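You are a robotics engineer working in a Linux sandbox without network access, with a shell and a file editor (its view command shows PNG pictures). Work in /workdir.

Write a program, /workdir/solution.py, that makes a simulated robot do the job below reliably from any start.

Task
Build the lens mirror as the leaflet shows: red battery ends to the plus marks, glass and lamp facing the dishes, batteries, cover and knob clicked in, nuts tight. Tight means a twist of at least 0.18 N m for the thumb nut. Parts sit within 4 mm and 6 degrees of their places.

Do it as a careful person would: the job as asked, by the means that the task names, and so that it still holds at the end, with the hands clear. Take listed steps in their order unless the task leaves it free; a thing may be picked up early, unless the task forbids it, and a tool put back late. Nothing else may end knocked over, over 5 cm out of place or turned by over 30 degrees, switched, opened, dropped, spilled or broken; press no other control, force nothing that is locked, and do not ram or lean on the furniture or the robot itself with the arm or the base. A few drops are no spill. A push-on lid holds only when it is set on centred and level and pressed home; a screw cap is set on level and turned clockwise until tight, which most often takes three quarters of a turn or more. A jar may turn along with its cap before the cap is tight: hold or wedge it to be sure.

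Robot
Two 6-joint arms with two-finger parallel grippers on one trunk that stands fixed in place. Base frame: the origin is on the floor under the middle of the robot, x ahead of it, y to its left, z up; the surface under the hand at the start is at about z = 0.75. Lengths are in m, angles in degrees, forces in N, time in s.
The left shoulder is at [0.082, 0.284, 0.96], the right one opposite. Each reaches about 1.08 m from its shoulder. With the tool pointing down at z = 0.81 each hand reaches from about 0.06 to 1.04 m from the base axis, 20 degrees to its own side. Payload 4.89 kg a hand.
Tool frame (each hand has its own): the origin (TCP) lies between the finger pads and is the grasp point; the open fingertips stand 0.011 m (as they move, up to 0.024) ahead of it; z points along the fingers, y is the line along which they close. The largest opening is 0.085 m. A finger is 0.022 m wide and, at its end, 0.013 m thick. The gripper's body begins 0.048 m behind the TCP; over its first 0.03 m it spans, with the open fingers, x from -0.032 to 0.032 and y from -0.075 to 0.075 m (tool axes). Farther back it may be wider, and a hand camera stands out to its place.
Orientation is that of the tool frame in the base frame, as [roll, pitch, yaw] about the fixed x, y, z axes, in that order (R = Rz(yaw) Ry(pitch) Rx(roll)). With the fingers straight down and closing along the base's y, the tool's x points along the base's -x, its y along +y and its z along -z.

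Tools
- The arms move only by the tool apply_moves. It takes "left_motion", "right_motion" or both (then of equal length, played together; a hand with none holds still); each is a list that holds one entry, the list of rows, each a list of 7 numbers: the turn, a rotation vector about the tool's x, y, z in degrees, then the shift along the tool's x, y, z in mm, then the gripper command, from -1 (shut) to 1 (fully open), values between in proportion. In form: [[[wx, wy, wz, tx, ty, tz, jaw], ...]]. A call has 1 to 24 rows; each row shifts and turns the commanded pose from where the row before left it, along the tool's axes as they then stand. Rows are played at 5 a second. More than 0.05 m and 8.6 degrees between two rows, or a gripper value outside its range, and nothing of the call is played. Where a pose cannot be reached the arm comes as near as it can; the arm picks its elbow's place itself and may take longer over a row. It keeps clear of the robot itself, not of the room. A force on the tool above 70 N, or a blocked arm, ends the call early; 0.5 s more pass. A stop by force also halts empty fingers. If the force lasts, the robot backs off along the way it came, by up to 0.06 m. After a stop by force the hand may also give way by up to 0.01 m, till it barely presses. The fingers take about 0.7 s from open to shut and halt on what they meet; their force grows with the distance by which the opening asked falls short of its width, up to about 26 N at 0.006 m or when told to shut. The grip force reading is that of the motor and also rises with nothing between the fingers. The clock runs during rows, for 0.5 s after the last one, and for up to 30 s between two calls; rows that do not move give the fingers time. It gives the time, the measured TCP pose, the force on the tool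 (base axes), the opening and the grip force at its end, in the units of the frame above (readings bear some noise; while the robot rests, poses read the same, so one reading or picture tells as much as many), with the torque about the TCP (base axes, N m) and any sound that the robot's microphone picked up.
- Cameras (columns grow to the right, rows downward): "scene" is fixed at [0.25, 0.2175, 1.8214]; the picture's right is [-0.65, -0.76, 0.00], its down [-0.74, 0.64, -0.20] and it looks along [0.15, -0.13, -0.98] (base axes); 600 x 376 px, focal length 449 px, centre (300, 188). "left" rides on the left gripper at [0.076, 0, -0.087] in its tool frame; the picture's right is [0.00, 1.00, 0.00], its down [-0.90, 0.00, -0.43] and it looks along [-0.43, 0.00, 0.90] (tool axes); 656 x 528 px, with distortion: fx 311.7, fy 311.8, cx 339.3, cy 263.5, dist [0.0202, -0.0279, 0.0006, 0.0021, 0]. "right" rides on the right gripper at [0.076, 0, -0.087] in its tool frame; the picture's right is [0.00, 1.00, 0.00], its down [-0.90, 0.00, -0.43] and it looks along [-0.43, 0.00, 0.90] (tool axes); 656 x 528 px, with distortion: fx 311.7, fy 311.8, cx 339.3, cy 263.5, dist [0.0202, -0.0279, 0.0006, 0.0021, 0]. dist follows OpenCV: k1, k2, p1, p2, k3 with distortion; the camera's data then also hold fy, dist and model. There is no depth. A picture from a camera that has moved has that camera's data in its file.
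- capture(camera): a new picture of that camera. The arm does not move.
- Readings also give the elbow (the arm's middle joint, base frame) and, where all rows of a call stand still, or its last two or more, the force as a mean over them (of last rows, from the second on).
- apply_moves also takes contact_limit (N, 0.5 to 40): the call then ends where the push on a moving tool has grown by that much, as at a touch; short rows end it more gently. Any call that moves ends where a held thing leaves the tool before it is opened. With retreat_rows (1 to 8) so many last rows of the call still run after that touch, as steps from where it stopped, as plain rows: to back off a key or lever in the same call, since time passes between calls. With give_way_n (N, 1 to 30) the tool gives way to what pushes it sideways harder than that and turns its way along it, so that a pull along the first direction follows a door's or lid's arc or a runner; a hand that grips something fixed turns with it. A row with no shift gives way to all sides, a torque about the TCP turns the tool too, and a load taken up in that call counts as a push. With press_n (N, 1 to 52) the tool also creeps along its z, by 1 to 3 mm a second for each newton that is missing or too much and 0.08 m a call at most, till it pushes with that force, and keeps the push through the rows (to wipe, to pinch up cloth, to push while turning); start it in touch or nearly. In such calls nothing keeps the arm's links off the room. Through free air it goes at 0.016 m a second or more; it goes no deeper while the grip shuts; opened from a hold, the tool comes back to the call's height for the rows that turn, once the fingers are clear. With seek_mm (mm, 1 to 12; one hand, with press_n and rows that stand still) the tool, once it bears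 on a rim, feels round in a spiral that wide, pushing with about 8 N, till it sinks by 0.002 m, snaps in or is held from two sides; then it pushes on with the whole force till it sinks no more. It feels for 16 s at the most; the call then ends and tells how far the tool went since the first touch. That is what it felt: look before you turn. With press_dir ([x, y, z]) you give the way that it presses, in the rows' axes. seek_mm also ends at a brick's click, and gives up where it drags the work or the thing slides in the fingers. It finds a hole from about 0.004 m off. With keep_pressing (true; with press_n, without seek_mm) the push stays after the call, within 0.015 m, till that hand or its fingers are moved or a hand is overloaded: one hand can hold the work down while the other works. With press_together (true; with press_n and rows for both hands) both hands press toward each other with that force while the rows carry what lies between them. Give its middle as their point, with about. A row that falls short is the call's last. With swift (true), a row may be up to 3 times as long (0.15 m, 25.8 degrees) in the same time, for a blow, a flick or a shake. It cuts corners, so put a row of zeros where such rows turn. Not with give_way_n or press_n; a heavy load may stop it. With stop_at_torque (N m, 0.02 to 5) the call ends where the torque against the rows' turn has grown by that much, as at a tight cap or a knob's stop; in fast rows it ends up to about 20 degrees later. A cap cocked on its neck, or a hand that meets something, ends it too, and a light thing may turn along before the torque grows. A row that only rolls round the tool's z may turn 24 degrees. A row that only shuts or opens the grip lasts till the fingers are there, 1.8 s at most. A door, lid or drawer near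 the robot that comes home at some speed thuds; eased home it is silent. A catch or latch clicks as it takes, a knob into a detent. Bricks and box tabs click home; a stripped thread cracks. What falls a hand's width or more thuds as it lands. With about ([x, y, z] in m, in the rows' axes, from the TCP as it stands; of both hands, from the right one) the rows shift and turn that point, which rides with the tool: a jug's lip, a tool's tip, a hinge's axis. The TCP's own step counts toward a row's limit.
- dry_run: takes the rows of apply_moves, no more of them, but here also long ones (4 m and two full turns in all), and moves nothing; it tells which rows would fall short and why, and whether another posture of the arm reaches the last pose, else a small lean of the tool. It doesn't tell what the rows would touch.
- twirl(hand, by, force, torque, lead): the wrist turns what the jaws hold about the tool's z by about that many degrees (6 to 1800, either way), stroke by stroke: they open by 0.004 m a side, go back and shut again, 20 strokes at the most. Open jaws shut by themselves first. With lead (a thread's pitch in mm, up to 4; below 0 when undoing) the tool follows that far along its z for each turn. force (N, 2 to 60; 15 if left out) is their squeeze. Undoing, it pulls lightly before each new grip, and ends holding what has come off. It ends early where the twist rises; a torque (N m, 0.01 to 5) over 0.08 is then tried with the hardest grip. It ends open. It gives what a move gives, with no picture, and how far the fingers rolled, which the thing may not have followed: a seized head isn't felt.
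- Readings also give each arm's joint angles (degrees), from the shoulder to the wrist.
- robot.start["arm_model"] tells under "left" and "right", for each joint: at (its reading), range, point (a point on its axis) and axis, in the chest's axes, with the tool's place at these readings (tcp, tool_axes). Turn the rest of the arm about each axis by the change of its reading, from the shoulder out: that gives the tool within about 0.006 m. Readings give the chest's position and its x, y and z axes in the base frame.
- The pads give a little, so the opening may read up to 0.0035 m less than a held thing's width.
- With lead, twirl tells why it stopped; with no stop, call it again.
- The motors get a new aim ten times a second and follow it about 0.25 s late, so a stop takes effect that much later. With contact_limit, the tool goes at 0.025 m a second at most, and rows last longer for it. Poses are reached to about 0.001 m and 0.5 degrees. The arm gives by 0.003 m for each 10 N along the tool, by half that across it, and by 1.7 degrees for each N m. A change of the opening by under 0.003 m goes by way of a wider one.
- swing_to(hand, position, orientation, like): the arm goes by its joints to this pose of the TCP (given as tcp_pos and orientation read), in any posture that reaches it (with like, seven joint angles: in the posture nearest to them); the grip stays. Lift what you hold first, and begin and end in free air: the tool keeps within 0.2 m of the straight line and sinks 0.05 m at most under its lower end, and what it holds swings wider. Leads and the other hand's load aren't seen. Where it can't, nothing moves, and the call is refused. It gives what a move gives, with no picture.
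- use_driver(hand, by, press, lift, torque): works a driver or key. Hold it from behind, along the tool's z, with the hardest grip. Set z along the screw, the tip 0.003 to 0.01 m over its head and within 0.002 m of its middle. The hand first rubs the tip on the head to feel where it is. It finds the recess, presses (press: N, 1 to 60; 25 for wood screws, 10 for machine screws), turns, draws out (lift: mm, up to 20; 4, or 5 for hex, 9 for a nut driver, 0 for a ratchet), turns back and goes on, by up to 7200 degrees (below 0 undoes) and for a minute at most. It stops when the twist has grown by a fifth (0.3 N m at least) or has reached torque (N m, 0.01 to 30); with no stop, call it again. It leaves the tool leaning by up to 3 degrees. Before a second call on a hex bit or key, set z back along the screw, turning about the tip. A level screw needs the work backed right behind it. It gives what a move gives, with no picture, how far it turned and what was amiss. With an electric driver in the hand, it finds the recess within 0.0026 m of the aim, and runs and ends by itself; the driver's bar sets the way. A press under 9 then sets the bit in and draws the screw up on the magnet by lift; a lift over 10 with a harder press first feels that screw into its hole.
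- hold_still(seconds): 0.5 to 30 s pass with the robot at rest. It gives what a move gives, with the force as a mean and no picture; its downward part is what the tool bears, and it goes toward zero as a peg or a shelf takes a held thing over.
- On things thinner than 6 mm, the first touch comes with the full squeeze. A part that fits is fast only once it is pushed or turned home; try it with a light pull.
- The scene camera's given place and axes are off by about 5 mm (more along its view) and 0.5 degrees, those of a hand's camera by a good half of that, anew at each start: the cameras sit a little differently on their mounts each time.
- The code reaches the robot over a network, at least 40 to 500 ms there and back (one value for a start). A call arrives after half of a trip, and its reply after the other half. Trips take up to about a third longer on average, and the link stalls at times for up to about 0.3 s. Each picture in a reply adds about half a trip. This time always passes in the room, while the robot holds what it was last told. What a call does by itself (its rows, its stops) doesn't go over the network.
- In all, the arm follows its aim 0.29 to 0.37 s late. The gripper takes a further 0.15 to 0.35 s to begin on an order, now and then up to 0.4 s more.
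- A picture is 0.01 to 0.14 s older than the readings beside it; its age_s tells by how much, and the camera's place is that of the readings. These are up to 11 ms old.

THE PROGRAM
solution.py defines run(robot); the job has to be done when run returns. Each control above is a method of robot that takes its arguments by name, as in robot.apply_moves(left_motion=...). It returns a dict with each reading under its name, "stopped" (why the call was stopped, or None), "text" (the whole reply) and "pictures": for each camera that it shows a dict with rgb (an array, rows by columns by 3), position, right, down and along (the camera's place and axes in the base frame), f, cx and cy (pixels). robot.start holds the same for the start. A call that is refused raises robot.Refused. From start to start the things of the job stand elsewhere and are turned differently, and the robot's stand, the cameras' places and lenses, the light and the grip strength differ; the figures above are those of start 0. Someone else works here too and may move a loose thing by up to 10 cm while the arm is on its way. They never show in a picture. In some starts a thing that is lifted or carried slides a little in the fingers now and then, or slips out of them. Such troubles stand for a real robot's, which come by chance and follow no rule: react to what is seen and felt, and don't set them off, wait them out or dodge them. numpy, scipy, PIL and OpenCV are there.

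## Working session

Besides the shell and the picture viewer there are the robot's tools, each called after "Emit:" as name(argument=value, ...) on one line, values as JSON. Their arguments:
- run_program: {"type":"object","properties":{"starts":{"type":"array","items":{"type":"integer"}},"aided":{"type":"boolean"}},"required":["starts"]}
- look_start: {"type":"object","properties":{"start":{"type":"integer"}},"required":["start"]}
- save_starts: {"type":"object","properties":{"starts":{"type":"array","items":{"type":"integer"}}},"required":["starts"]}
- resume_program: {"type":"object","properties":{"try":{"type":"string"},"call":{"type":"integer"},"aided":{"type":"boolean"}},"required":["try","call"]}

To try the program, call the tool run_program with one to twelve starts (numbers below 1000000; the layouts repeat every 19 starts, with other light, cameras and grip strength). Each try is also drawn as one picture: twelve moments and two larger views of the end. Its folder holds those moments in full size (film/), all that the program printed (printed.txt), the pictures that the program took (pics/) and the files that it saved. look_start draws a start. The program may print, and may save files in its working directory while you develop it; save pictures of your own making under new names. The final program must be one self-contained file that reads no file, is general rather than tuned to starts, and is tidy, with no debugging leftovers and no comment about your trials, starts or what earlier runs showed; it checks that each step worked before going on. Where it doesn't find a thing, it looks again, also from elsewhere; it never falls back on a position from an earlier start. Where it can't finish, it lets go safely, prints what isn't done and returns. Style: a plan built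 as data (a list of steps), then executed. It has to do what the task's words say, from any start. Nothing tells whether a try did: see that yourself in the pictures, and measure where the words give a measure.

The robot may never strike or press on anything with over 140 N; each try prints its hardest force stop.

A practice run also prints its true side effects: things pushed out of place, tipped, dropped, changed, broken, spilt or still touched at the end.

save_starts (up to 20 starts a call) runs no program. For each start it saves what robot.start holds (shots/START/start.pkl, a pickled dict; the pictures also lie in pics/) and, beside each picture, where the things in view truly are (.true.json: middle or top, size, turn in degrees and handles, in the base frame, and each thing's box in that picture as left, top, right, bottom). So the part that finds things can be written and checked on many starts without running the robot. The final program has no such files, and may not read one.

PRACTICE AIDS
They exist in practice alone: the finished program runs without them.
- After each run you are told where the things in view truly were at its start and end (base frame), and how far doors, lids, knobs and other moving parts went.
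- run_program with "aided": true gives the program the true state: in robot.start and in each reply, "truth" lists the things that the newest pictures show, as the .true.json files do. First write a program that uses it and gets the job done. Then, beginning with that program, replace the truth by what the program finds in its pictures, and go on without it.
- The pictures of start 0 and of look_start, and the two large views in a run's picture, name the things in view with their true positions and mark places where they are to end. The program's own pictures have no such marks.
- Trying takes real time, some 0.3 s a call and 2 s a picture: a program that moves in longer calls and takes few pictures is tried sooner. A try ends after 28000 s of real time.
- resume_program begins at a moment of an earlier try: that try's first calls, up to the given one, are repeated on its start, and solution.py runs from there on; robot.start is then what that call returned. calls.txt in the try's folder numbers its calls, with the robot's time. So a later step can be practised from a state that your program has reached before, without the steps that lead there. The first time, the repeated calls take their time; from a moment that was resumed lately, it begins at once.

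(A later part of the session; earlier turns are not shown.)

```bash
cd /workdir; cat src/g_build.py
```

```text
# ---------------------------------------------------------------------------------------------------------------
# Building
# ---------------------------------------------------------------------------------------------------------------

KIT = {POST: 2, MIRROR: 1, BAR: 1, BLUE_DISH: 1, GREEN_DISH: 1, BATTERY: 3, KNOB: 1, NUT: 2, COVER: 1}
FOOT_HEIGHT = 0.75 - TABLE_TOP
STUD_TIP = np.array([0, 4, 187]) * MM
NUT_PITCH, NUT_TRAVEL, NUT_TORQUE = 1.0 * MM, 6 * MM, 0.28
TRIES = 7

# Where the left camera stands (mm) and how its hand is turned (yaw, pitch); the right one mirrors it.
FIRST_LOOKS = [((400, 280, 1230), 0, 12), ((520, 120, 1250), 0, 20), ((380, 100, 1250), 0, 0)]
SURVEY_LOOKS = [((-100, 360, 317), 0, 0), ((170, 360, 317), 0, 25), ((170, 130, 317), 0, 25), ((-100, 130, 317), 0, 0)]
CALIBRATION_LOOKS = [((-120, -44, 215), 20, -5), ((-25, 95, 260), -75, 5), ((75, 65, 260), -140, 5),
                     ((55, -32, 250), -30, 40)]


@dataclass
class Step:
    """A step of the leaflet: a part of a kind goes into its seat, in the foot's frame.

    entry: how high over the seat (mm) the part first meets what guides it.
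    push: the force (N) that presses it home; none for a part that only has to be let down.
    clicks: whether it clicks in.
    on_posts: whether its seat goes with the tops of the posts.
    release: how high over the seat (mm) the fingers let go of it.
    """
    name: str
    kind: Kind
    seat: np.ndarray
    method: Callable
    entry: float
    push: float = 0.0
    clicks: bool = False
    on_posts: bool = False
    release: float = 0.0


class Builder:
    def __init__(self, robot):
        self.robot = robot
        self.arms = [Arm(robot, side) for side in ('left', 'right')]
        self.bench = Bench()
        self.grasp = None
        self.last_seen = {}

    # -- Moving ------------------------------------------------------------------------------------------------

    def travel(self, arm, goal, beyond=None, rest=4):
        """Takes a hand to a goal by a clear way, if it has one and could go on to a pose beyond. Returns whether it did."""
        for other in self.arms:
            if other is not arm and distance(other.pose, other.home) > 0.02:
                self.park(other)
        for poses in itertools.islice(self.bench.routes(arm, goal, self.grasp), 0, 6, 2):
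            if arm.can_follow(poses + eased(goal, goal if beyond is None else beyond) + [goal]):
                arm.glide(poses, rest)
                return True
        return False

    def park(self, arm):
        for poses in self.bench.routes(arm, arm.home):
            if arm.can_follow(poses + [arm.home]):
                return arm.glide(poses)
        raise Trouble(f'the {arm.side} hand has no clear way back')

    def arms_for(self, point):
        """Both arms, the one on whose side a point lies first."""
        return sorted(self.arms, key=lambda arm: -arm.outward * point[1])

    # -- Looking -----------------------------------------------------------------------------------------------

    def look_from(self, arm, tools):
        """A list with the picture from the first of some poses that the arm can get to, or with none."""
        for tool in itertools.islice(tools, 12):
            if self.travel(arm, tool, rest=0 if arm.opening < WIDEST else 4):
                arm.set_opening(WIDEST)
                return [arm.capture()]
        return []

    def look_round(self, arm, looks, frame=np.eye(4)):
        """Pictures from those of some camera places that the arm can get to."""
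        views, obstacles = [], self.bench.obstacles()
        for (x, y, z), yaw, pitch in looks:
            tool = turn('z', arm.outward * yaw) @ turn('y', pitch) @ POINTING_DOWN
            tool = frame @ at(np.array([x, arm.outward * y, z]) * MM, tool @ arm.mount) @ inverse(arm.mount)
            tools = (shift(ahead, 0, height) @ tool for ahead in (0.0, 0.05) for height in (0.0, 0.04, 0.08))
            views += self.look_from(arm, (tool for tool in tools if np.isfinite(self.bench.burden(arm, tool, WIDEST, obstacles))))
        return views

    def look_at(self, arm, points, but=(), count=2):
        """Pictures of some points from different sides."""
        others = [solid for part in self.bench.parts if part not in but for solid in part.solids()]
        views = []
        for _ in range(count):
            views += self.look_from(arm, self.bench.viewpoints(arm, points, others + self.bench.leaflets + [TABLE], views))
        if not views:
            raise Trouble(f'the {arm.side} hand has no room to look')
        return views

    def get_bearings(self):
        """Finds the foot, calibrates both cameras on it, and finds the leaflets and the parts."""
        base = shift(-0.47, 0, -FOOT_HEIGHT)
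        for arm in self.arms:
            arm.frame = base
            arm.go_to(raised(arm.pose, max(0.0, 1.12 - arm.reading[2, 3])))
        views = {arm: [] for arm in self.arms}
        for look in FIRST_LOOKS:
            for arm in self.arms[::-1]:
                views[arm] += self.look_round(arm, [look], base)
            foot = find_foot(sum(views.values(), []))
            if foot is not None:
                break
        else:
            raise Trouble('the foot is not to be seen')
        self.bench.parts = [Part(kind, rack) for kind in KIT for rack in kind.racks]
        for arm in self.arms:
            arm.frame = inverse(foot) @ base
        overview = []
        for arm in self.arms:
            views[arm] += self.look_round(arm, SURVEY_LOOKS)
            overview += views[arm]
            views[arm] += self.look_round(arm, CALIBRATION_LOOKS)
            arm.frame, arm.camera_error = calibrate(arm.frame, views[arm], self.bench.blockers())
            for view in views[arm]:
                view.place(arm.frame, arm.camera_error)
        self.bench.parts, self.bench.leaflets = [], find_leaflets(overview) or [LEAFLET_AT_NEAREST]
        self.take_stock(sum(views.values(), []))

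    def take_stock(self, views):
        """Searches pictures for the parts whose places are not known."""
        for kind, count in KIT.items():
            missing = count - sum(part.kind is kind for part in self.bench.parts)
            if missing:
                self.bench.parts += [Part(kind, found.pose) for found in find_parts(kind, views, self.bench.blockers(), missing)]

    def lose_sight(self, part):
        self.bench.parts.remove(part)
        self.last_seen[part.kind] = part.middle()

    def locate(self, kind):
        """A loose part of a kind. If none is known, it is looked for where one last was, and then everywhere."""
        if kind in self.last_seen:
            spot = self.last_seen.pop(kind)
            spot[2] = ground(spot)
            self.take_stock(self.look_at(self.arms_for(spot)[0], spot + np.array([[-1, -1, 0], [0, 0, 0.2], [1, 1, 0]]) * 0.05, count=3))
        if not self.bench.loose(kind):
            self.take_stock([view for arm in self.arms for view in self.look_round(arm, SURVEY_LOOKS + CALIBRATION_LOOKS)])
        if not self.bench.loose(kind):
            raise Trouble(f'no {kind.name} is to be seen')
        return self.bench.loose(kind)

    def refit(self, part, views, doubt, reaches=(6, 3, 2, 1.5), pivot=None):
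        blockers = self.bench.blockers(part) + ([] if part.kind is BATTERY else FOOT.solids(np.eye(4)))
        return fit(part.kind, part.pose, views, blockers, doubt, reaches, pivot)

    # -- Taking and putting down -------------------------------------------------------------------------------

    def approach(self, step):
        """Brings a hand over a part for a step. Returns the grasp, and whether it can build the part in or only move it."""
        parts = self.locate(step.kind)
        for seats in (self.seats(step, step.release), ()):
            tried = []
            for grasp in self.bench.grasps(self.arms, parts, seats):
                goal = grasp.part.pose @ grasp.hold
                if not any(arm is grasp.arm and distance(goal, other) < 0.03 and apart(goal, other) < 10 for arm, other in tried):
                    tried.append((grasp.arm, goal))
                    grasp.arm.set_opening(grasp.opening)
                    if self.travel(grasp.arm, grasp.part.pose @ raised(grasp.hold, APPROACH), goal):
                        return grasp, bool(seats)
        raise Trouble(f'the fingers have no room at the {step.kind.name}')

    def pick_up(self, grasp):
        arm, part = grasp.arm, grasp.part
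        found = self.refit(part, [arm.capture()], (2, 2, 1, 3, 3, 3))
        if found.share < 0.45 or distance(found.pose, part.pose) > 4 * MM:
            self.lose_sight(part)
            raise Trouble(f'the {part.kind.name} is no longer where it was')
        part.pose = found.pose
        goal = part.pose @ grasp.hold
        arm.settle(part.pose @ raised(grasp.hold, APPROACH - 5 * MM))
        blocked = arm.feel(goal, 6, 4 * MM) and distance(arm.pose, goal) > 3 * MM
        if not blocked:
            arm.settle(goal)
            miss = (inverse(goal) @ arm.pose)[:3, 3]
            grasp.hold = grasp.hold @ shift(miss[0], 0, miss[2])
            arm.set_opening(0.0)
        if blocked or not self.grips(grasp):
            arm.set_opening(grasp.opening)
            arm.feel(raised(arm.pose, APPROACH), 15, 5 * MM)
            self.bench.failures.append((arm.side, goal))
            self.lose_sight(part)
            raise Trouble(f'the fingers did not get hold of the {part.kind.name}')
        self.grasp = grasp
        arm.feel(raised(arm.pose, 30 * MM), 15, 5 * MM)
        self.check_held()

    @staticmethod
    def grips(grasp):
        return -3.5 * MM < grasp.arm.gap - grasp.grip.width * MM < 2.5 * MM

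    def check_held(self):
        if not self.grips(self.grasp):
            raise Trouble(f'the {self.grasp.part.kind.name} slipped from the fingers')

    def measure_hold(self):
        """Takes a picture to see how the part sits in the fingers, and where the foot is."""
        self.check_held()
        arm, part = self.grasp.arm, self.grasp.part
        view = arm.capture()
        part.pose = view.tool @ inverse(self.grasp.hold)
        pads = view.tool @ shift(z=tip_reach(arm.gap) - 8 * MM)
        found = self.refit(part, [view], (1.5, 0.3, 0.5, 0.4, 1.5, 0.7), (4, 2.5, 1.5), pads)
        slid = self.refit(part, [view], (8, 0.3, 8, 0.4, 12, 0.7), (16, 10, 6, 3, 2, 1.5), pads)
        if slid.score > found.score + 0.25 * found.seen.sum():
            found = slid
        if found.share < 0.35:
            raise Trouble(f'the {part.kind.name} is not to be made out in the fingers')
        part.pose = found.pose
        self.grasp.hold = inverse(part.pose) @ view.tool
        foot = fit(FOOT, np.eye(4), [view], self.bench.blockers(), (0.7, 0.7, 0.1, 0, 0, 0.3), (4, 2.5, 1.5))
        if foot.share > 0.7 and foot.matched.sum() > 80:
            arm.frame = inverse(foot.pose) @ arm.frame

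    def carry_over(self, seats, height, release):
        """Carries the held part to a height over the best of some seats. Returns that seat."""
        grasp = self.grasp
        for seat in self.bench.good_seats(grasp, seats, release):
            if self.travel(grasp.arm, raised(seat, height) @ grasp.hold, raised(seat, release) @ grasp.hold):
                self.measure_hold()
                return seat
        raise Trouble(f'the {grasp.part.kind.name} sits awkwardly in the fingers')

    def line_up(self, seat, height):
        """Holds the part exactly at a height over a seat, as it is seen to sit in the fingers."""
        grasp = self.grasp
        for _ in range(4):
            aimed = grasp.hold
            grasp.arm.settle(raised(seat, height) @ aimed)
            self.measure_hold()
            if distance(inverse(aimed), inverse(grasp.hold)) < 1 * MM:
                return grasp.arm.settle(raised(seat, height) @ grasp.hold)
        raise Trouble(f'the {grasp.part.kind.name} does not keep still in the fingers')

    def hold_over(self, seats, height, release=0.0):
        """Carries the held part to a height over the best of some seats, lined up with it. Returns that seat."""
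        seat = self.carry_over(seats, height + 15 * MM, release)
        if next(self.bench.good_seats(self.grasp, [seat], release), None) is None:
            seat = self.carry_over(seats, height + 15 * MM, release)
        self.line_up(seat, height)
        return seat

    def height_over(self, seat):
        return (self.grasp.arm.pose @ inverse(self.grasp.hold) - seat)[2, 3]

    def let_go(self):
        """Opens the fingers and draws them clear of the part. Returns the part."""
        grasp, self.grasp = self.grasp, None
        grasp.part.pose = grasp.arm.pose @ inverse(grasp.hold)
        grasp.arm.set_opening(grasp.let_go)
        top = grasp.part.kind.corners(grasp.part.pose)[:, 2].max()
        grasp.arm.feel(raised(grasp.arm.pose, max(top + 40 * MM - grasp.arm.pose[2, 3], 20 * MM)), 15, 5 * MM)
        return grasp.part

    def lay_aside(self):
        """Sets the held part down where there is room round it, or back into a rack."""
        arm, part = self.grasp.arm, self.grasp.part
        ways = SPINS[::3] if part.kind.twins is SPINS else (np.eye(4), HALF_TURN)
        spots = [spot @ way for spot in self.bench.free_spots(part) for way in ways]
        depth = (28 if part.kind.racks else 10) * MM
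        spot = self.hold_over(spots, depth)
        arm.lower(depth + 3 * MM, 3, 2 * MM)
        if part.kind.racks and self.height_over(spot) > 5 * MM:
            arm.press(8, seek_mm=4)
        self.let_go()
        self.inspect(arm, [part])

    def recover(self):
        """After trouble: notes a part that has fallen, or puts down one that is still held."""
        if self.grasp and self.grips(self.grasp):
            try:
                self.lay_aside()
            except Trouble as trouble:
                print(f'  {trouble}')
        if self.grasp and self.grips(self.grasp):
            self.grasp.arm.lower(0.25, 3, 3 * MM)
            self.lose_sight(self.let_go())
        if self.grasp:
            grasp, self.grasp = self.grasp, None
            grasp.part.pose = grasp.arm.pose @ inverse(grasp.hold)
            self.lose_sight(grasp.part)

    # -- Building parts in -------------------------------------------------------------------------------------

    def seats(self, step, height=0.0):
        """The poses in which a part is right for a step, or a height (mm) over them."""
        seat = step.seat
        if step.on_posts:
            studs = sorted((carry(post.pose, STUD_TIP) for post in self.built(POST)), key=lambda stud: stud[1])
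            middle = studs[int(seat[1, 3] > 0)] if step.kind is NUT else np.mean(studs, 0)
            across = studs[1] - studs[0]
            seat = at((*middle[:2], seat[2, 3]), turned(np.arctan2(-across[0], across[1]) * UP) @ seat)
        return [raised(seat, height * MM) @ twin for twin in step.kind.twins]

    def built(self, kind):
        return [part for part in self.bench.parts if part.kind is kind and part.built]

    def insert(self, step):
        """Lowers the held part into its seat and presses it home."""
        arm = self.grasp.arm
        hover = (step.entry + 3) * MM
        seat = self.hold_over(self.seats(step), hover)
        for _ in range(3):
            arm.sounds = ''

            def home():
                return self.height_over(seat) < 2 * MM and (not step.clicks or 'snap' in arm.sounds)

            if not arm.lower(9 * MM, 2.5, 1 * MM) and hover > 7 * MM:
                arm.lower(self.height_over(seat) + 2 * MM, 4, 2 * MM)
            if step.push or self.height_over(seat) < hover - 9 * MM:
                arm.press(step.push or 5)
            if step.push and not home():
                arm.press(step.push, seek_mm=3)
            self.check_held()
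            if home():
                return seat
            arm.feel(raised(arm.pose, hover + 2 * MM - self.height_over(seat)), 15, 4 * MM)
            self.line_up(seat, hover)
        raise Trouble(f'the {step.kind.name} does not go in')

    def push_in(self, step):
        """For a part that its seat holds fast."""
        self.insert(step)
        return self.let_go()

    def stand_in(self, step):
        """For a part that has play in its seat: it is set straight before it is let go."""
        self.insert(step)
        arm, upright = self.grasp.arm, step.seat @ self.grasp.hold
        arm.go_to(at((*upright[:2, 3], arm.pose[2, 3]), upright), rest=2)
        return self.let_go()

    def lay_and_press(self, step):
        """For a battery: it is laid on its clips, and pressed in with the shut fingers."""
        arm = self.grasp.arm
        hover = (step.entry + 3) * MM
        self.hold_over(self.seats(step), hover, step.release * MM)
        arm.lower(hover - 4 * MM, 3, 2 * MM)
        arm.sounds = ''
        part = self.let_go()
        part.pose = raised(step.seat, 5 * MM)
        arm.set_opening(0.0)
        tools = [raised(step.seat, 7 * MM + tip_reach(0.0)) @ turn('z', yaw) @ POINTING_DOWN for yaw in (90, -90)]
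        tools.sort(key=lambda tool: self.bench.burden(arm, raised(tool, 14 * MM), 0.0, self.bench.obstacles()))
        tool = next((tool for tool in tools if self.travel(arm, raised(tool, 25 * MM), tool, rest=0)), None)
        if tool is None:
            raise Trouble('the fingers have no room to press the battery in')
        arm.settle(raised(tool, 18 * MM))
        arm.lower(20 * MM, 6, 2 * MM)
        arm.press(step.push)
        if 'snap' not in arm.sounds:
            arm.press(2 * step.push)
        height = (arm.pose - tool)[2, 3]
        arm.feel(raised(arm.pose, 30 * MM), 15, 5 * MM)
        if 'snap' not in arm.sounds and height > 1.5 * MM:
            self.lose_sight(part)
            raise Trouble('the battery did not click in')
        part.pose = step.seat
        return part

    def screw_on(self, step):
        """For a nut: it is set on its stud and turned down until it is tight."""
        arm, grip = self.grasp.arm, self.grasp.grip
        self.insert(dataclasses.replace(step, seat=raised(step.seat, NUT_TRAVEL)))
        grasp, self.grasp = self.grasp, None
        part = grasp.part
        part.pose = at((*self.seats(step)[0][:2, 3], (arm.pose @ inverse(grasp.hold))[2, 3]), np.eye(4))
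        arm.set_opening((grip.width + 10) * MM)
        for _ in range(8):
            arm.settle(raised(part.pose, grip.tips * MM + tip_reach(grip.width * MM))
                       @ turn('z', heading(arm.pose @ POINTING_DOWN)) @ POINTING_DOWN)
            reply = arm.read(self.robot.twirl(hand=arm.side, by=720, lead=NUT_PITCH / MM, torque=NUT_TORQUE))
            part.pose = raised(part.pose, -min(NUT_PITCH * reply['fingers rolled'] / 360, (part.pose - step.seat)[2, 3]))
            arm.opening = arm.gap
            if reply['stopped']:
                break
        arm.feel(raised(arm.pose, 30 * MM), 15, 5 * MM)
        if 'twist' not in (reply['stopped'] or ''):
            raise Trouble('the nut does not get tight')
        return part

    def inspect(self, arm, parts):
        """Looks at parts from two sides and fits them anew. Returns those that are not to be made out."""
        views = self.look_at(arm, np.vstack([carry(part.pose, part.kind.skin[::9]) for part in parts]), parts)
        unclear = []
        for part in parts:
            found = self.refit(part, views, (0.3, 0.3, 2, 2, 2, 2) if part.kind is POST else (2, 2, 2, 2, 2, 2))
            if found.share > 0.4:
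                part.pose = found.pose
            else:
                unclear.append(part)
        return unclear

    def carry_out(self, step):
        grasp, builds = self.approach(step)
        self.pick_up(grasp)
        if not builds:
            self.lay_aside()
            return False
        part = step.method(self, step)
        posts = self.built(POST) if step.kind in (POST, MIRROR, BAR, NUT) else []
        if part in self.inspect(grasp.arm, [part] + posts):
            self.lose_sight(part)
            raise Trouble(f'the {part.kind.name} is not to be seen in its seat')
        if not sits(part, step.seat):
            raise Trouble(f'the {part.kind.name} does not sit right')
        part.built = True
        return True

    def follow(self, plan):
        """Carries out the steps in their order. Returns those that are not done."""
        for index, step in enumerate(plan):
            for _ in range(TRIES):
                try:
                    if self.carry_out(step):
                        print(f'done: {step.name}')
                        break
                except Trouble as trouble:
                    print(f'  {step.name}: {trouble}')
                    self.recover()
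            else:
                return plan[index:]
        return []


def sits(part, seat):
    """Whether a part is as near its seat as the job asks."""
    kind = part.kind
    middle = (kind.corners().min(0) + kind.corners().max(0)) / 2
    axes = [2] if kind.twins is SPINS else [0] if kind.rolls else [0, 2]
    angle = min(max(angle_between(part.pose[:3, axis], (seat @ twin)[:3, axis]) for axis in axes) for twin in kind.twins)
    return np.linalg.norm(carry(part.pose, middle) - carry(seat, middle)) < 4 * MM and angle < 6


PLAN = [
    Step('middle battery', BATTERY, place(35, 0, -12.5), Builder.lay_and_press, 20, push=12, release=18.5),
    Step('left battery', BATTERY, place(35, 22, -12.5), Builder.lay_and_press, 20, push=12, release=18.5),
    Step('right battery', BATTERY, place(35, -22, -12.5), Builder.lay_and_press, 20, push=12, release=18.5),
    Step('battery cover', COVER, place(35, 0, -2), Builder.push_in, 2.5, push=14, clicks=True),
    Step('dimmer knob', KNOB, place(-42, 0, 8.3), Builder.push_in, 9.5, push=14, clicks=True),
    Step('blue dish', BLUE_DISH, place(-42, 48, 2.2), Builder.push_in, 6, push=6),
    Step('green dish', GREEN_DISH, place(-42, -48, 2.2), Builder.push_in, 6, push=6),
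    Step('right post', POST, place(-4, -72, -20, 180), Builder.stand_in, 20, push=8),
    Step('left post', POST, place(-4, 72, -20), Builder.stand_in, 20, push=8),
    Step('mirror', MIRROR, place(-4, 0, 75.3), Builder.stand_in, 78, on_posts=True),
    Step('lamp bar', BAR, place(-4, 0, 149.2), Builder.stand_in, 25, on_posts=True),
    Step('right nut', NUT, place(-4, -76, 163.2), Builder.screw_on, 5, push=5, on_posts=True),
    Step('left nut', NUT, place(-4, 76, 163.2), Builder.screw_on, 5, push=5, on_posts=True),
]


def run(robot):
    builder = Builder(robot)
    left = PLAN
    try:
        builder.get_bearings()
        left = builder.follow(PLAN)
        for arm in builder.arms:
            builder.park(arm)
    except Trouble as trouble:
        print(trouble)
    print('not done: ' + ', '.join(step.name for step in left) if left else 'the lens mirror is built')
```

```bash
cd /workdir; cat src/c_vision.py src/d_search.py
```

```text
# ---------------------------------------------------------------------------------------------------------------
# Pictures, and fitting a part's model to the edges in them
# ---------------------------------------------------------------------------------------------------------------

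# What each tone makes of a colour's shares of red, green and blue, and of its brightness.
TONES = {'warm': (1, 0, -1, 0), 'red': (1, -1, 0, 0), 'teal': (-1, 1, 0, 0), 'green': (-0.5, 1, -0.5, 0),
         'blue': (-0.5, -0.5, 1, 0), 'grey': (-2, 0, 2, -0.4), 'dark': (0, 0, 0, -1.5), 'light': (0, 0, 0, 1.5)}


def camera_pose(picture):
    return with_axes(picture['position'], [picture['right'], picture['down'], picture['along']])


class View:
    """A picture of a hand camera that sits at `mount` on the tool, taken with the fingers a gap apart."""

    def __init__(self, picture, mount, gap):
        self.given, self.mount, self.gap = camera_pose(picture), mount, gap
        self.focal = np.array([picture['f'], picture.get('fy', picture['f'])], float)
        self.centre = np.array([picture['cx'], picture['cy']], float)
        self.distortion = np.array(picture.get('dist', np.zeros(5)), float)
        self.pixels = np.ascontiguousarray(picture['rgb'], np.uint8)
        sample = self.pixels[::4, ::4].reshape(-1, 3).astype(float)
        brightness = sample.sum(1)
        self.white = np.median(sample[brightness >= np.percentile(brightness, 55)], 0).astype(np.float32) + 1
        self.place(np.eye(4), np.eye(4))

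    def place(self, frame, error):
        """Applies a calibration: `frame` takes the arm's base to the foot, `error` corrects the camera's mount."""
        self.pose = frame @ self.given @ error
        self.eye = self.pose[:3, 3]
        self.tool = frame @ self.given @ inverse(self.mount)
        self.fingers = [solid.moved(self.tool) for solid in finger_solids(self.gap)]
        return self

    def plane(self, points):
        """The points on the undistorted picture plane."""
        local = (points - self.eye) @ self.pose[:3, :3]
        return local[..., :2] / np.maximum(local[..., 2:], 1e-3)

    def project(self, points):
        x, y = np.moveaxis(np.clip(self.plane(points), -1.3, 1.3), -1, 0)
        k1, k2, p1, p2, k3 = self.distortion
        square = x * x + y * y
        gain = 1 + square * (k1 + square * (k2 + square * k3))
        bent = np.stack([x * gain + 2 * p1 * x * y + p2 * (square + 2 * x * x),
                         y * gain + p1 * (square + 2 * y * y) + 2 * p2 * x * y], -1)
        return bent * self.focal + self.centre

    def rays(self, pixels):
        matrix = np.array([[self.focal[0], 0, self.centre[0]], [0, self.focal[1], self.centre[1]], [0, 0, 1]])
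        flat = cv2.undistortPoints(np.asarray(pixels, float).reshape(-1, 1, 2), matrix, self.distortion)[:, 0]
        return unit(np.c_[flat, np.ones(len(flat))] @ self.pose[:3, :3].T)

    def frames(self, points):
        """Which points lie well inside the picture, away from the corners where the lens model is poor."""
        pixels = self.project(points)
        inside = ((pixels > 5) & (pixels < np.array(self.pixels.shape[1::-1]) - 6)).all(-1)
        return inside & (np.linalg.norm(self.plane(points), axis=-1) < 0.95)

    def sees(self, points, blockers, margin=1.5 * MM):
        seen = self.frames(points)
        if seen.any():
            low, high = np.minimum(points.min(0), self.eye) - margin, np.maximum(points.max(0), self.eye) + margin
            for solid in itertools.chain(self.fingers, blockers):
                if (solid.low < high).all() and (solid.high > low).all():
                    ends = points + unit(self.eye - points) * 4 * margin
                    seen &= ~solid.hides(self.eye, ends, margin)
        return seen

    def mask(self, blockers):
        """1 for the pixels that neither the fingers nor the blockers cover."""
        mask = np.ones(self.pixels.shape[:2], np.uint8)
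        for solid in itertools.chain(self.fingers, blockers):
            cv2.fillConvexPoly(mask, cv2.convexHull(np.round(self.project(solid.corners)).astype(np.int32)), 0)
        return cv2.erode(mask, np.ones((3, 3), np.uint8))

    def colours(self, pixels):
        """Colours at sub-pixel places (rows by columns by 2), as shares of the picture's bright background."""
        x0, y0 = np.maximum(np.floor(pixels.min((0, 1))).astype(int) - 3, 0)
        x1, y1 = np.ceil(pixels.max((0, 1))).astype(int) + 4
        patch = self.pixels[y0:y1, x0:x1].astype(np.float32) / self.white
        grid = (pixels - (x0, y0)).astype(np.float32)
        return np.maximum(cv2.remap(patch, grid, None, cv2.INTER_CUBIC, borderMode=cv2.BORDER_REPLICATE), 0.0)

    @staticmethod
    def tone(colours, name):
        """How strongly colours have a tone: about 0 on the table and 1 on a part of that tone."""
        red, green, blue = np.moveaxis(colours, -1, 0)
        total = red + green + blue + 0.15
        on_red, on_green, on_blue, on_light = TONES[name]
        return (on_red * red + on_green * green + on_blue * blue) * 3 / total + on_light * np.log(total / 3)


def model_lines(kind, pose, view):
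    """The closed lines of a part in a view, in the part's frame: (points, tone, the solid that they outline)."""
    for solid, tone in kind.body:
        if tone:
            flat = view.plane(carry(pose, solid.corners)).astype(np.float32)
            yield solid.corners[cv2.convexHull(flat, returnPoints=False).ravel()], tone, solid
    for points, tone in kind.marks:
        yield points, tone, None


def line_samples(points, pose, view):
    """Points along a closed line, evenly spread in the view, with the line's outward normals there."""
    closed = np.r_[points, points[:1]]
    pixels = view.project(carry(pose, closed))
    length = np.r_[0, np.cumsum(np.linalg.norm(np.diff(pixels, axis=0), axis=1))]
    stops = np.linspace(0, length[-1], int(np.clip(length[-1] / 2.5, 8, 140)), endpoint=False) + 0.4
    samples, ahead = (np.stack([np.interp(stops + lead, length, column) for column in closed.T], 1) for lead in (0, 0.2))
    tangent = unit(view.project(carry(pose, ahead)) - view.project(carry(pose, samples)))
    winding = np.sign((pixels[:-1, 0] * pixels[1:, 1] - pixels[1:, 0] * pixels[:-1, 1]).sum())
    return samples, winding * np.c_[tangent[:, 1], -tangent[:, 0]]


def edge_offsets(view, pixels, normals, tone, reach):
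    """How far along each normal the picture's edge lies, within a reach in pixels; NaN where there is none."""
    steps = np.arange(-reach - 2.5, reach + 2.6, 0.5)
    colours = view.colours(pixels[:, None] + steps[:, None] * normals[:, None])
    if tone == 'any':
        strength = 1.5 * np.linalg.norm(ndimage.gaussian_filter1d(np.log(colours + 0.1), 1.5, 1, order=1), axis=-1)
    else:
        strength = -ndimage.gaussian_filter1d(View.tone(colours, tone), 1.5, 1, order=1)
    peaks = (strength[:, 5:-5] >= strength[:, 4:-6]) & (strength[:, 5:-5] >= strength[:, 6:-4])
    merit = np.sqrt(np.maximum(strength[:, 5:-5], 0)) * peaks * np.exp(-0.5 * (steps[5:-5] / (1.2 * reach)) ** 2)
    best, rows = merit.argmax(1) + 5, np.arange(len(pixels))
    found = (merit.max(1) > 0) & (strength[rows, best] > 0.022)
    window = colours[rows[:, None], best[:, None] + np.arange(-4, 5)]
    step = window[:, -1] - window[:, 0]
    slope = np.maximum((np.diff(window, axis=1) * step[:, None]).sum(-1), 0) ** 2 + 1e-12
    fine = (slope * np.arange(-3.5, 4)).sum(1) / slope.sum(1) * 0.5
    return np.where(found, steps[best] + fine, np.nan)


def match_edges(kind, pose, view, blockers, reach):
    """The visible points of a part's lines (in its frame), their normals and the edges' pixels (NaN if none)."""
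    eye = carry(inverse(pose), view.eye)
    matches = [(np.zeros((0, 3)), np.zeros((0, 2)), np.zeros((0, 2)))]
    if not view.frames(kind.corners(pose)).any():
        return matches[0]
    for points, tone, outlined in model_lines(kind, pose, view):
        samples, normals = line_samples(points, pose, view)
        seen = view.sees(carry(pose, samples), blockers)
        for solid, _ in kind.body:
            if solid is not outlined:
                seen &= ~solid.hides(eye, samples + unit(eye - samples) * 0.5 * MM, -0.05 * MM)
        if seen.any():
            samples, normals = samples[seen], normals[seen]
            pixels = view.project(carry(pose, samples))
            matches.append((samples, normals, pixels + edge_offsets(view, pixels, normals, tone, reach)[:, None] * normals))
    return tuple(np.vstack(column) for column in zip(*matches))


@dataclass
class Fit:
    """A fitted pose, with the number of model points in view and of those that lie on an edge, for each view."""
    pose: np.ndarray
    seen: np.ndarray
    matched: np.ndarray

    @property
    def share(self):
        return self.matched.sum() / max(self.seen.sum(), 25)

    @property
    def score(self):
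        return 2 * self.matched.sum() - self.seen.sum()


def fit(kind, pose, views, blockers, doubt, reaches=(6, 3, 2, 1.5), pivot=None):
    """Moves a pose until the part's lines lie on the views' edges.

    doubt: how far the pose may be off along (mm) and about (degrees) the axes of the pivot, else of the part.
    """
    scale = np.r_[np.array(doubt[:3]) * MM, np.radians(doubt[3:])] + 1e-9
    pivot = pose if pivot is None else pivot
    local = inverse(pivot) @ pose

    def changed(change):
        return pivot @ at(change[:3], turned(change[3:])) @ local

    def misses(change, matches):
        moved = changed(change)
        return np.concatenate([((view.project(carry(moved, samples)) - edges) * normals).sum(1)
                               for view, (samples, normals, edges) in zip(views, matches)])

    change = np.zeros(6)
    for reach in reaches:
        matches = [match_edges(kind, changed(change), view, blockers, reach) for view in views]
        base = misses(change, matches)
        found = np.isfinite(base)
        slopes = np.stack([misses(change + nudge, matches) - base for nudge in 1e-5 * np.eye(6)], 1)[found] / 1e-5 * scale
        step = np.zeros(6)
        for softness in np.geomspace(reach, max(0.5, reach / 4), 5):
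            weights = 0.5 / (1 + ((base[found] + slopes @ step) / softness) ** 2) ** 2
            step = np.linalg.solve((slopes.T * weights) @ slopes + np.eye(6), -(slopes.T * weights) @ base[found] - change / scale)
        change = change + step * scale
    counts = np.array([len(samples) for samples, _, _ in matches])
    close = np.split(np.abs(misses(change, matches)) < 0.9, np.cumsum(counts)[:-1])
    pose = kind.upright(changed(change)) if pivot is pose else changed(change)
    return Fit(pose, counts, np.array([part.sum() for part in close]))


def calibrate(frame, views, blockers):
    """Fits an arm's frame and the error of its camera's mount to the foot in that camera's views."""
    doubt = np.r_[0.02, 0.02, 0.02, 0.2, [4 * MM] * 3, [0.01] * 3]

    def unpack(values):
        return at(values[:3], turned(values[3] * UP)) @ frame, at(values[4:7], turned(values[7:]))

    def misses(values, matches):
        moved, error = unpack(values)
        rows = []
        for view, (samples, normals, edges) in zip(views, matches):
            back = view.pose @ inverse(moved @ view.given @ error)
            rows.append(((view.project(carry(back, samples)) - edges) * normals).sum(1))
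        return np.r_[np.nan_to_num(np.concatenate(rows)), 0.5 * values / doubt]

    values = np.zeros(len(doubt))
    for reach in (9, 5, 3, 2, 1.5):
        matches = [match_edges(FOOT, np.eye(4), view.place(*unpack(values)), blockers, reach) for view in views]
        values = least_squares(misses, values, args=(matches,), loss='cauchy', f_scale=max(0.35, reach / 5),
                               x_scale=doubt, max_nfev=12).x
    return unpack(values)


# ---------------------------------------------------------------------------------------------------------------
# Searching the pictures
# ---------------------------------------------------------------------------------------------------------------

CELL = 2 * MM
GRID = np.stack(np.meshgrid(np.arange(-0.22, 0.34, CELL), np.arange(-0.54, 0.56, CELL), indexing='ij'), -1)
GOOD_SHARE = 0.5


def overhead(views, blockers, height):
    """The views merged into one picture of the grid from above, at the given heights; gaps are filled from beside."""
    points = np.dstack([GRID, np.broadcast_to(height, GRID.shape[:2])])
    total, weights = np.zeros(points.shape), np.zeros(points.shape[:2])
    for view in views:
        pixels = view.project(points).astype(np.float32)
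        seen = view.frames(points) * cv2.remap(view.mask(blockers), pixels, None, cv2.INTER_NEAREST)
        weight = seen * (view.eye[2] - height) ** 4 / ((points - view.eye) ** 2).sum(-1) ** 3
        total += weight[..., None] * cv2.remap(view.pixels, pixels, None, cv2.INTER_LINEAR) / view.white
        weights += weight
    nearest = ndimage.distance_transform_edt(weights == 0, return_distances=False, return_indices=True)
    return (total / (weights[..., None] + 1e-12))[tuple(nearest)].astype(np.float32)


def likely_places(tones, shape, yaws, count):
    """The places where a shape (a picture in grid cells, about its middle) stands out on all its four sides."""
    middle = (len(shape) - 1) / 2
    rim = shape - cv2.erode(shape, np.ones((9, 9)))
    around = cv2.dilate(shape, np.ones((9, 9))) - cv2.dilate(shape, np.ones((3, 3)))
    rows, columns = (np.indices(shape.shape) - middle) / np.ptp(np.argwhere(shape), axis=0)[:, None, None]
    sides = rows > abs(columns), -rows > abs(columns), columns > abs(rows), -columns > abs(rows)
    kernels = [(rim * side / (rim * side).sum() - around * side / (around * side).sum()) for side in sides]
    responses = []
    for yaw in yaws:
        spin = cv2.getRotationMatrix2D((middle, middle), yaw, 1)
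        contrasts = [cv2.filter2D(tones, -1, cv2.warpAffine(kernel, spin, shape.shape)) for kernel in kernels]
        responses.append(np.mean(np.tanh(np.array(contrasts) / 0.3) + 0.2 * np.tanh(contrasts), 0))
    best, turns = np.max(responses, 0), np.argmax(responses, 0)
    peaks = np.argwhere((best == ndimage.maximum_filter(best, 11)) & (best > 0.3))
    return [shift(*GRID[row, column]) @ turn('z', yaws[turns[row, column]])
            for row, column in sorted(peaks, key=lambda peak: -best[tuple(peak)])[:count]]


def footprint(corners):
    """The outline of some corners, seen from above, as a picture in grid cells."""
    half = int(np.linalg.norm(corners[:, :2], axis=1).max() / CELL) + 7
    shape = np.zeros((2 * half + 1, 2 * half + 1), np.float32)
    return cv2.fillConvexPoly(shape, cv2.convexHull(np.round(corners[:, 1::-1] / CELL + half).astype(np.int32)), 1.0)


def find_foot(views):
    """The pose of the foot, from its blue and its green ring; None if it is not to be seen."""
    picture = overhead(views, [], 0.0)
    ring = footprint(loop(circle(23), 0))
    ring -= cv2.erode(ring, np.ones((5, 5)))
    blues, greens = (likely_places(3 * View.tone(picture, tone), ring, [0], 12) for tone in ('blue', 'teal'))
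    fits = []
    for blue, green in itertools.product(blues, greens):
        if abs(distance(blue, green) - 96 * MM) < 10 * MM:
            across = (blue - green)[:3, 3]
            pose = at((blue + green)[:3, 3] / 2, turned(np.arctan2(-across[0], across[1]) * UP)) @ place(42, 0, 0)
            fits.append(fit(FOOT, pose, views, [], (10, 10, 5, 0, 0, 5), (6, 4, 3, 2)))
    best = max(fits, key=lambda found: found.score, default=None)
    return best.pose if best and best.share > 0.3 else None


def best_views(kind, pose, views, blockers, count=5):
    """The views that show most of a part, and show it largest."""
    points = carry(pose, kind.skin[::max(1, len(kind.skin) // 30)])
    merits = [view.sees(points, blockers).mean() / np.linalg.norm(view.eye - points.mean(0)) for view in views]
    return [views[index] for index in np.argsort(merits)[::-1][:count] if merits[index] > 0.3 * max(merits)]


def tone_at(point, tone, views, blockers):
    """The mean tone of a point in the views that see it."""
    tones = [View.tone(view.colours(view.project(point[None, None])), tone)[0, 0]
             for view in views if view.sees(point[None], blockers, 0.0)[0]]
    return float(np.mean(tones)) if tones else 0.0


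def fit_either_way(kind, guesses, views, blockers, doubt):
    """Fits a part that is roughly at one of some poses, or turned round there."""
    views = best_views(kind, guesses[0], views, blockers)
    if not views:
        return None
    rough = max((fit(kind, guess, views, blockers, doubt, (8, 5, 4, 3)) for guess in guesses), key=lambda found: found.share)
    if rough.share < 0.4 * GOOD_SHARE:
        return None
    fits = [fit(kind, kind.upright(rough.pose @ way), views, blockers, doubt, (4, 2.5, 1.5))
            for way in ((np.eye(4), HALF_TURN) if len(kind.twins) == 1 else (np.eye(4),))]

    def merit(found):
        point, tone = kind.tell or (None, None)
        return found.share + (tone_at(carry(found.pose, np.array(point) * MM), tone, views, blockers) if tone else 0)

    return max(fits, key=merit)


def ways_to_lie(kind, spot):
    """The poses in which a part may lie at a spot: level, or tipped over the edge of the board or the foot."""
    points = carry(spot, kind.skin)
    heights = ground(points)
    tips = [np.eye(4)]
    if np.ptp(heights):
        downhill = unit(((heights.mean() - heights) @ (points - points.mean(0))) * (1, 1, 0))
        slope = np.arctan2(np.ptp(heights), np.ptp(points @ downhill))
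        tips += [turned(np.cross(UP, downhill) * min(slope * gain, 0.7)) for gain in (1.3, 2.5)]
    poses = [at(spot[:3, 3], tip @ spot) for tip in tips]
    return [raised(pose, np.percentile(heights - carry(pose, kind.skin)[:, 2], 97)) for pose in poses]


def rests(kind, pose):
    """Whether a part at this pose lies on something, and not in the air or in the table."""
    points = carry(pose, kind.skin)
    heights = points[:, 2] - ground(points)
    return heights.min() < 5 * MM and np.percentile(heights, 20) > -4 * MM


def find_parts(kind, views, blockers, count):
    """The fits of up to `count` parts of a kind, in their racks or wherever they lie."""
    if kind.racks:
        fits = [fit_either_way(kind, [rack], views, blockers, (4, 4, 2, 3, 3, 3)) for rack in kind.racks]
        return [found for found in fits if found and found.share > GOOD_SHARE][:count]
    solid, tone = kind.body[0]
    bottom = kind.corners()[:, 2].min()
    picture = overhead(views, blockers, ground(GRID) + (solid.low[2] + solid.high[2]) / 2 - bottom)
    yaws = [0] if kind.twins is SPINS else range(0, 180, 6)
    fits = []
    for spot in likely_places(View.tone(picture, tone), footprint(solid.corners), yaws, count + 8):
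        others = blockers + [solid for found in fits for solid in kind.solids(found.pose)]
        found = fit_either_way(kind, ways_to_lie(kind, spot), views, others + FOOT.solids(np.eye(4)), (5, 5, 3, 15, 15, 8))
        if found and found.share > GOOD_SHARE and np.count_nonzero(found.matched > 10) > 1 and rests(kind, found.pose):
            if all(distance(found.pose, other.pose) > 10 * MM for other in fits):
                fits.append(found)
    return sorted(fits, key=lambda found: -found.score)[:count]


def print_points(views):
    """Points in space of the fine print and other details that two of the views have in common."""
    features = []
    for view in views:
        marks, looks = cv2.SIFT_create(1200).detectAndCompute(cv2.cvtColor(view.pixels, cv2.COLOR_RGB2GRAY), view.mask([]))
        if len(marks) > 10:
            features.append((view.eye, view.rays([mark.pt for mark in marks]), looks))
    points = [np.zeros((0, 3))]
    for (eye, rays, looks), (other_eye, other_rays, other_looks) in itertools.combinations(features, 2):
        pairs = [(best.queryIdx, best.trainIdx) for best, second in cv2.BFMatcher().knnMatch(looks, other_looks, 2)
                 if best.distance < 0.85 * second.distance]
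        first, second = np.array(pairs, int).reshape(-1, 2).T
        normals = np.cross(rays[first], other_rays[second])
        sines = np.linalg.norm(normals, axis=1) + 1e-9
        lengths = (np.cross(other_eye - eye, other_rays[second]) * normals).sum(1) / sines ** 2
        meet = (np.abs(normals @ (other_eye - eye)) / sines < 2 * MM) & (sines > 0.15) & (lengths > 0.05)
        points.append((eye + lengths[:, None] * rays[first])[meet])
    return np.vstack(points)


def find_leaflets(views):
    """The leaflets that stand behind the board, leaning back, each as a solid."""
    points = print_points(views)
    points = points[(points[:, 0] > 0.12) & (points[:, 2] > TABLE_TOP + 15 * MM) & (points[:, 2] < 0.28)]
    points = np.unique(np.round(points / (2 * MM)), axis=0) * 2 * MM
    leaflets = []
    frames = [turn('z', yaw) @ turn('y', lean) for yaw in range(-60, 61) for lean in range(18, 35, 2)]
    while len(points) >= 15 and len(leaflets) < 3:
        depths = np.array([frame[:3, 0] for frame in frames]) @ points.T
        bins = np.arange(0, 0.8, 2 * MM)
        votes = ndimage.uniform_filter1d(np.array([np.histogram(row, bins)[0] for row in depths], float), 3) * 3
        best, depth = np.unravel_index(votes.argmax(), votes.shape)
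        if votes.max() < 15:
            break
        frame = frames[best] @ shift(bins[depth] + MM)
        local = carry(inverse(frame), points) / MM
        left, right = np.percentile(local[np.abs(local[:, 0]) < 4, 1], [2, 98])
        unseen = max(420 - (right - left), 30)
        low, high = ((z - frame[2, 3]) / frame[2, 2] / MM for z in (TABLE_TOP, 0.245))
        leaflets.append(box(-4, 15, left - unseen, right + unseen, low, high, frame))
        points = points[(np.abs(local[:, 0]) > 12) | (local[:, 1] < left - unseen) | (local[:, 1] > right + unseen)]
    return leaflets
```

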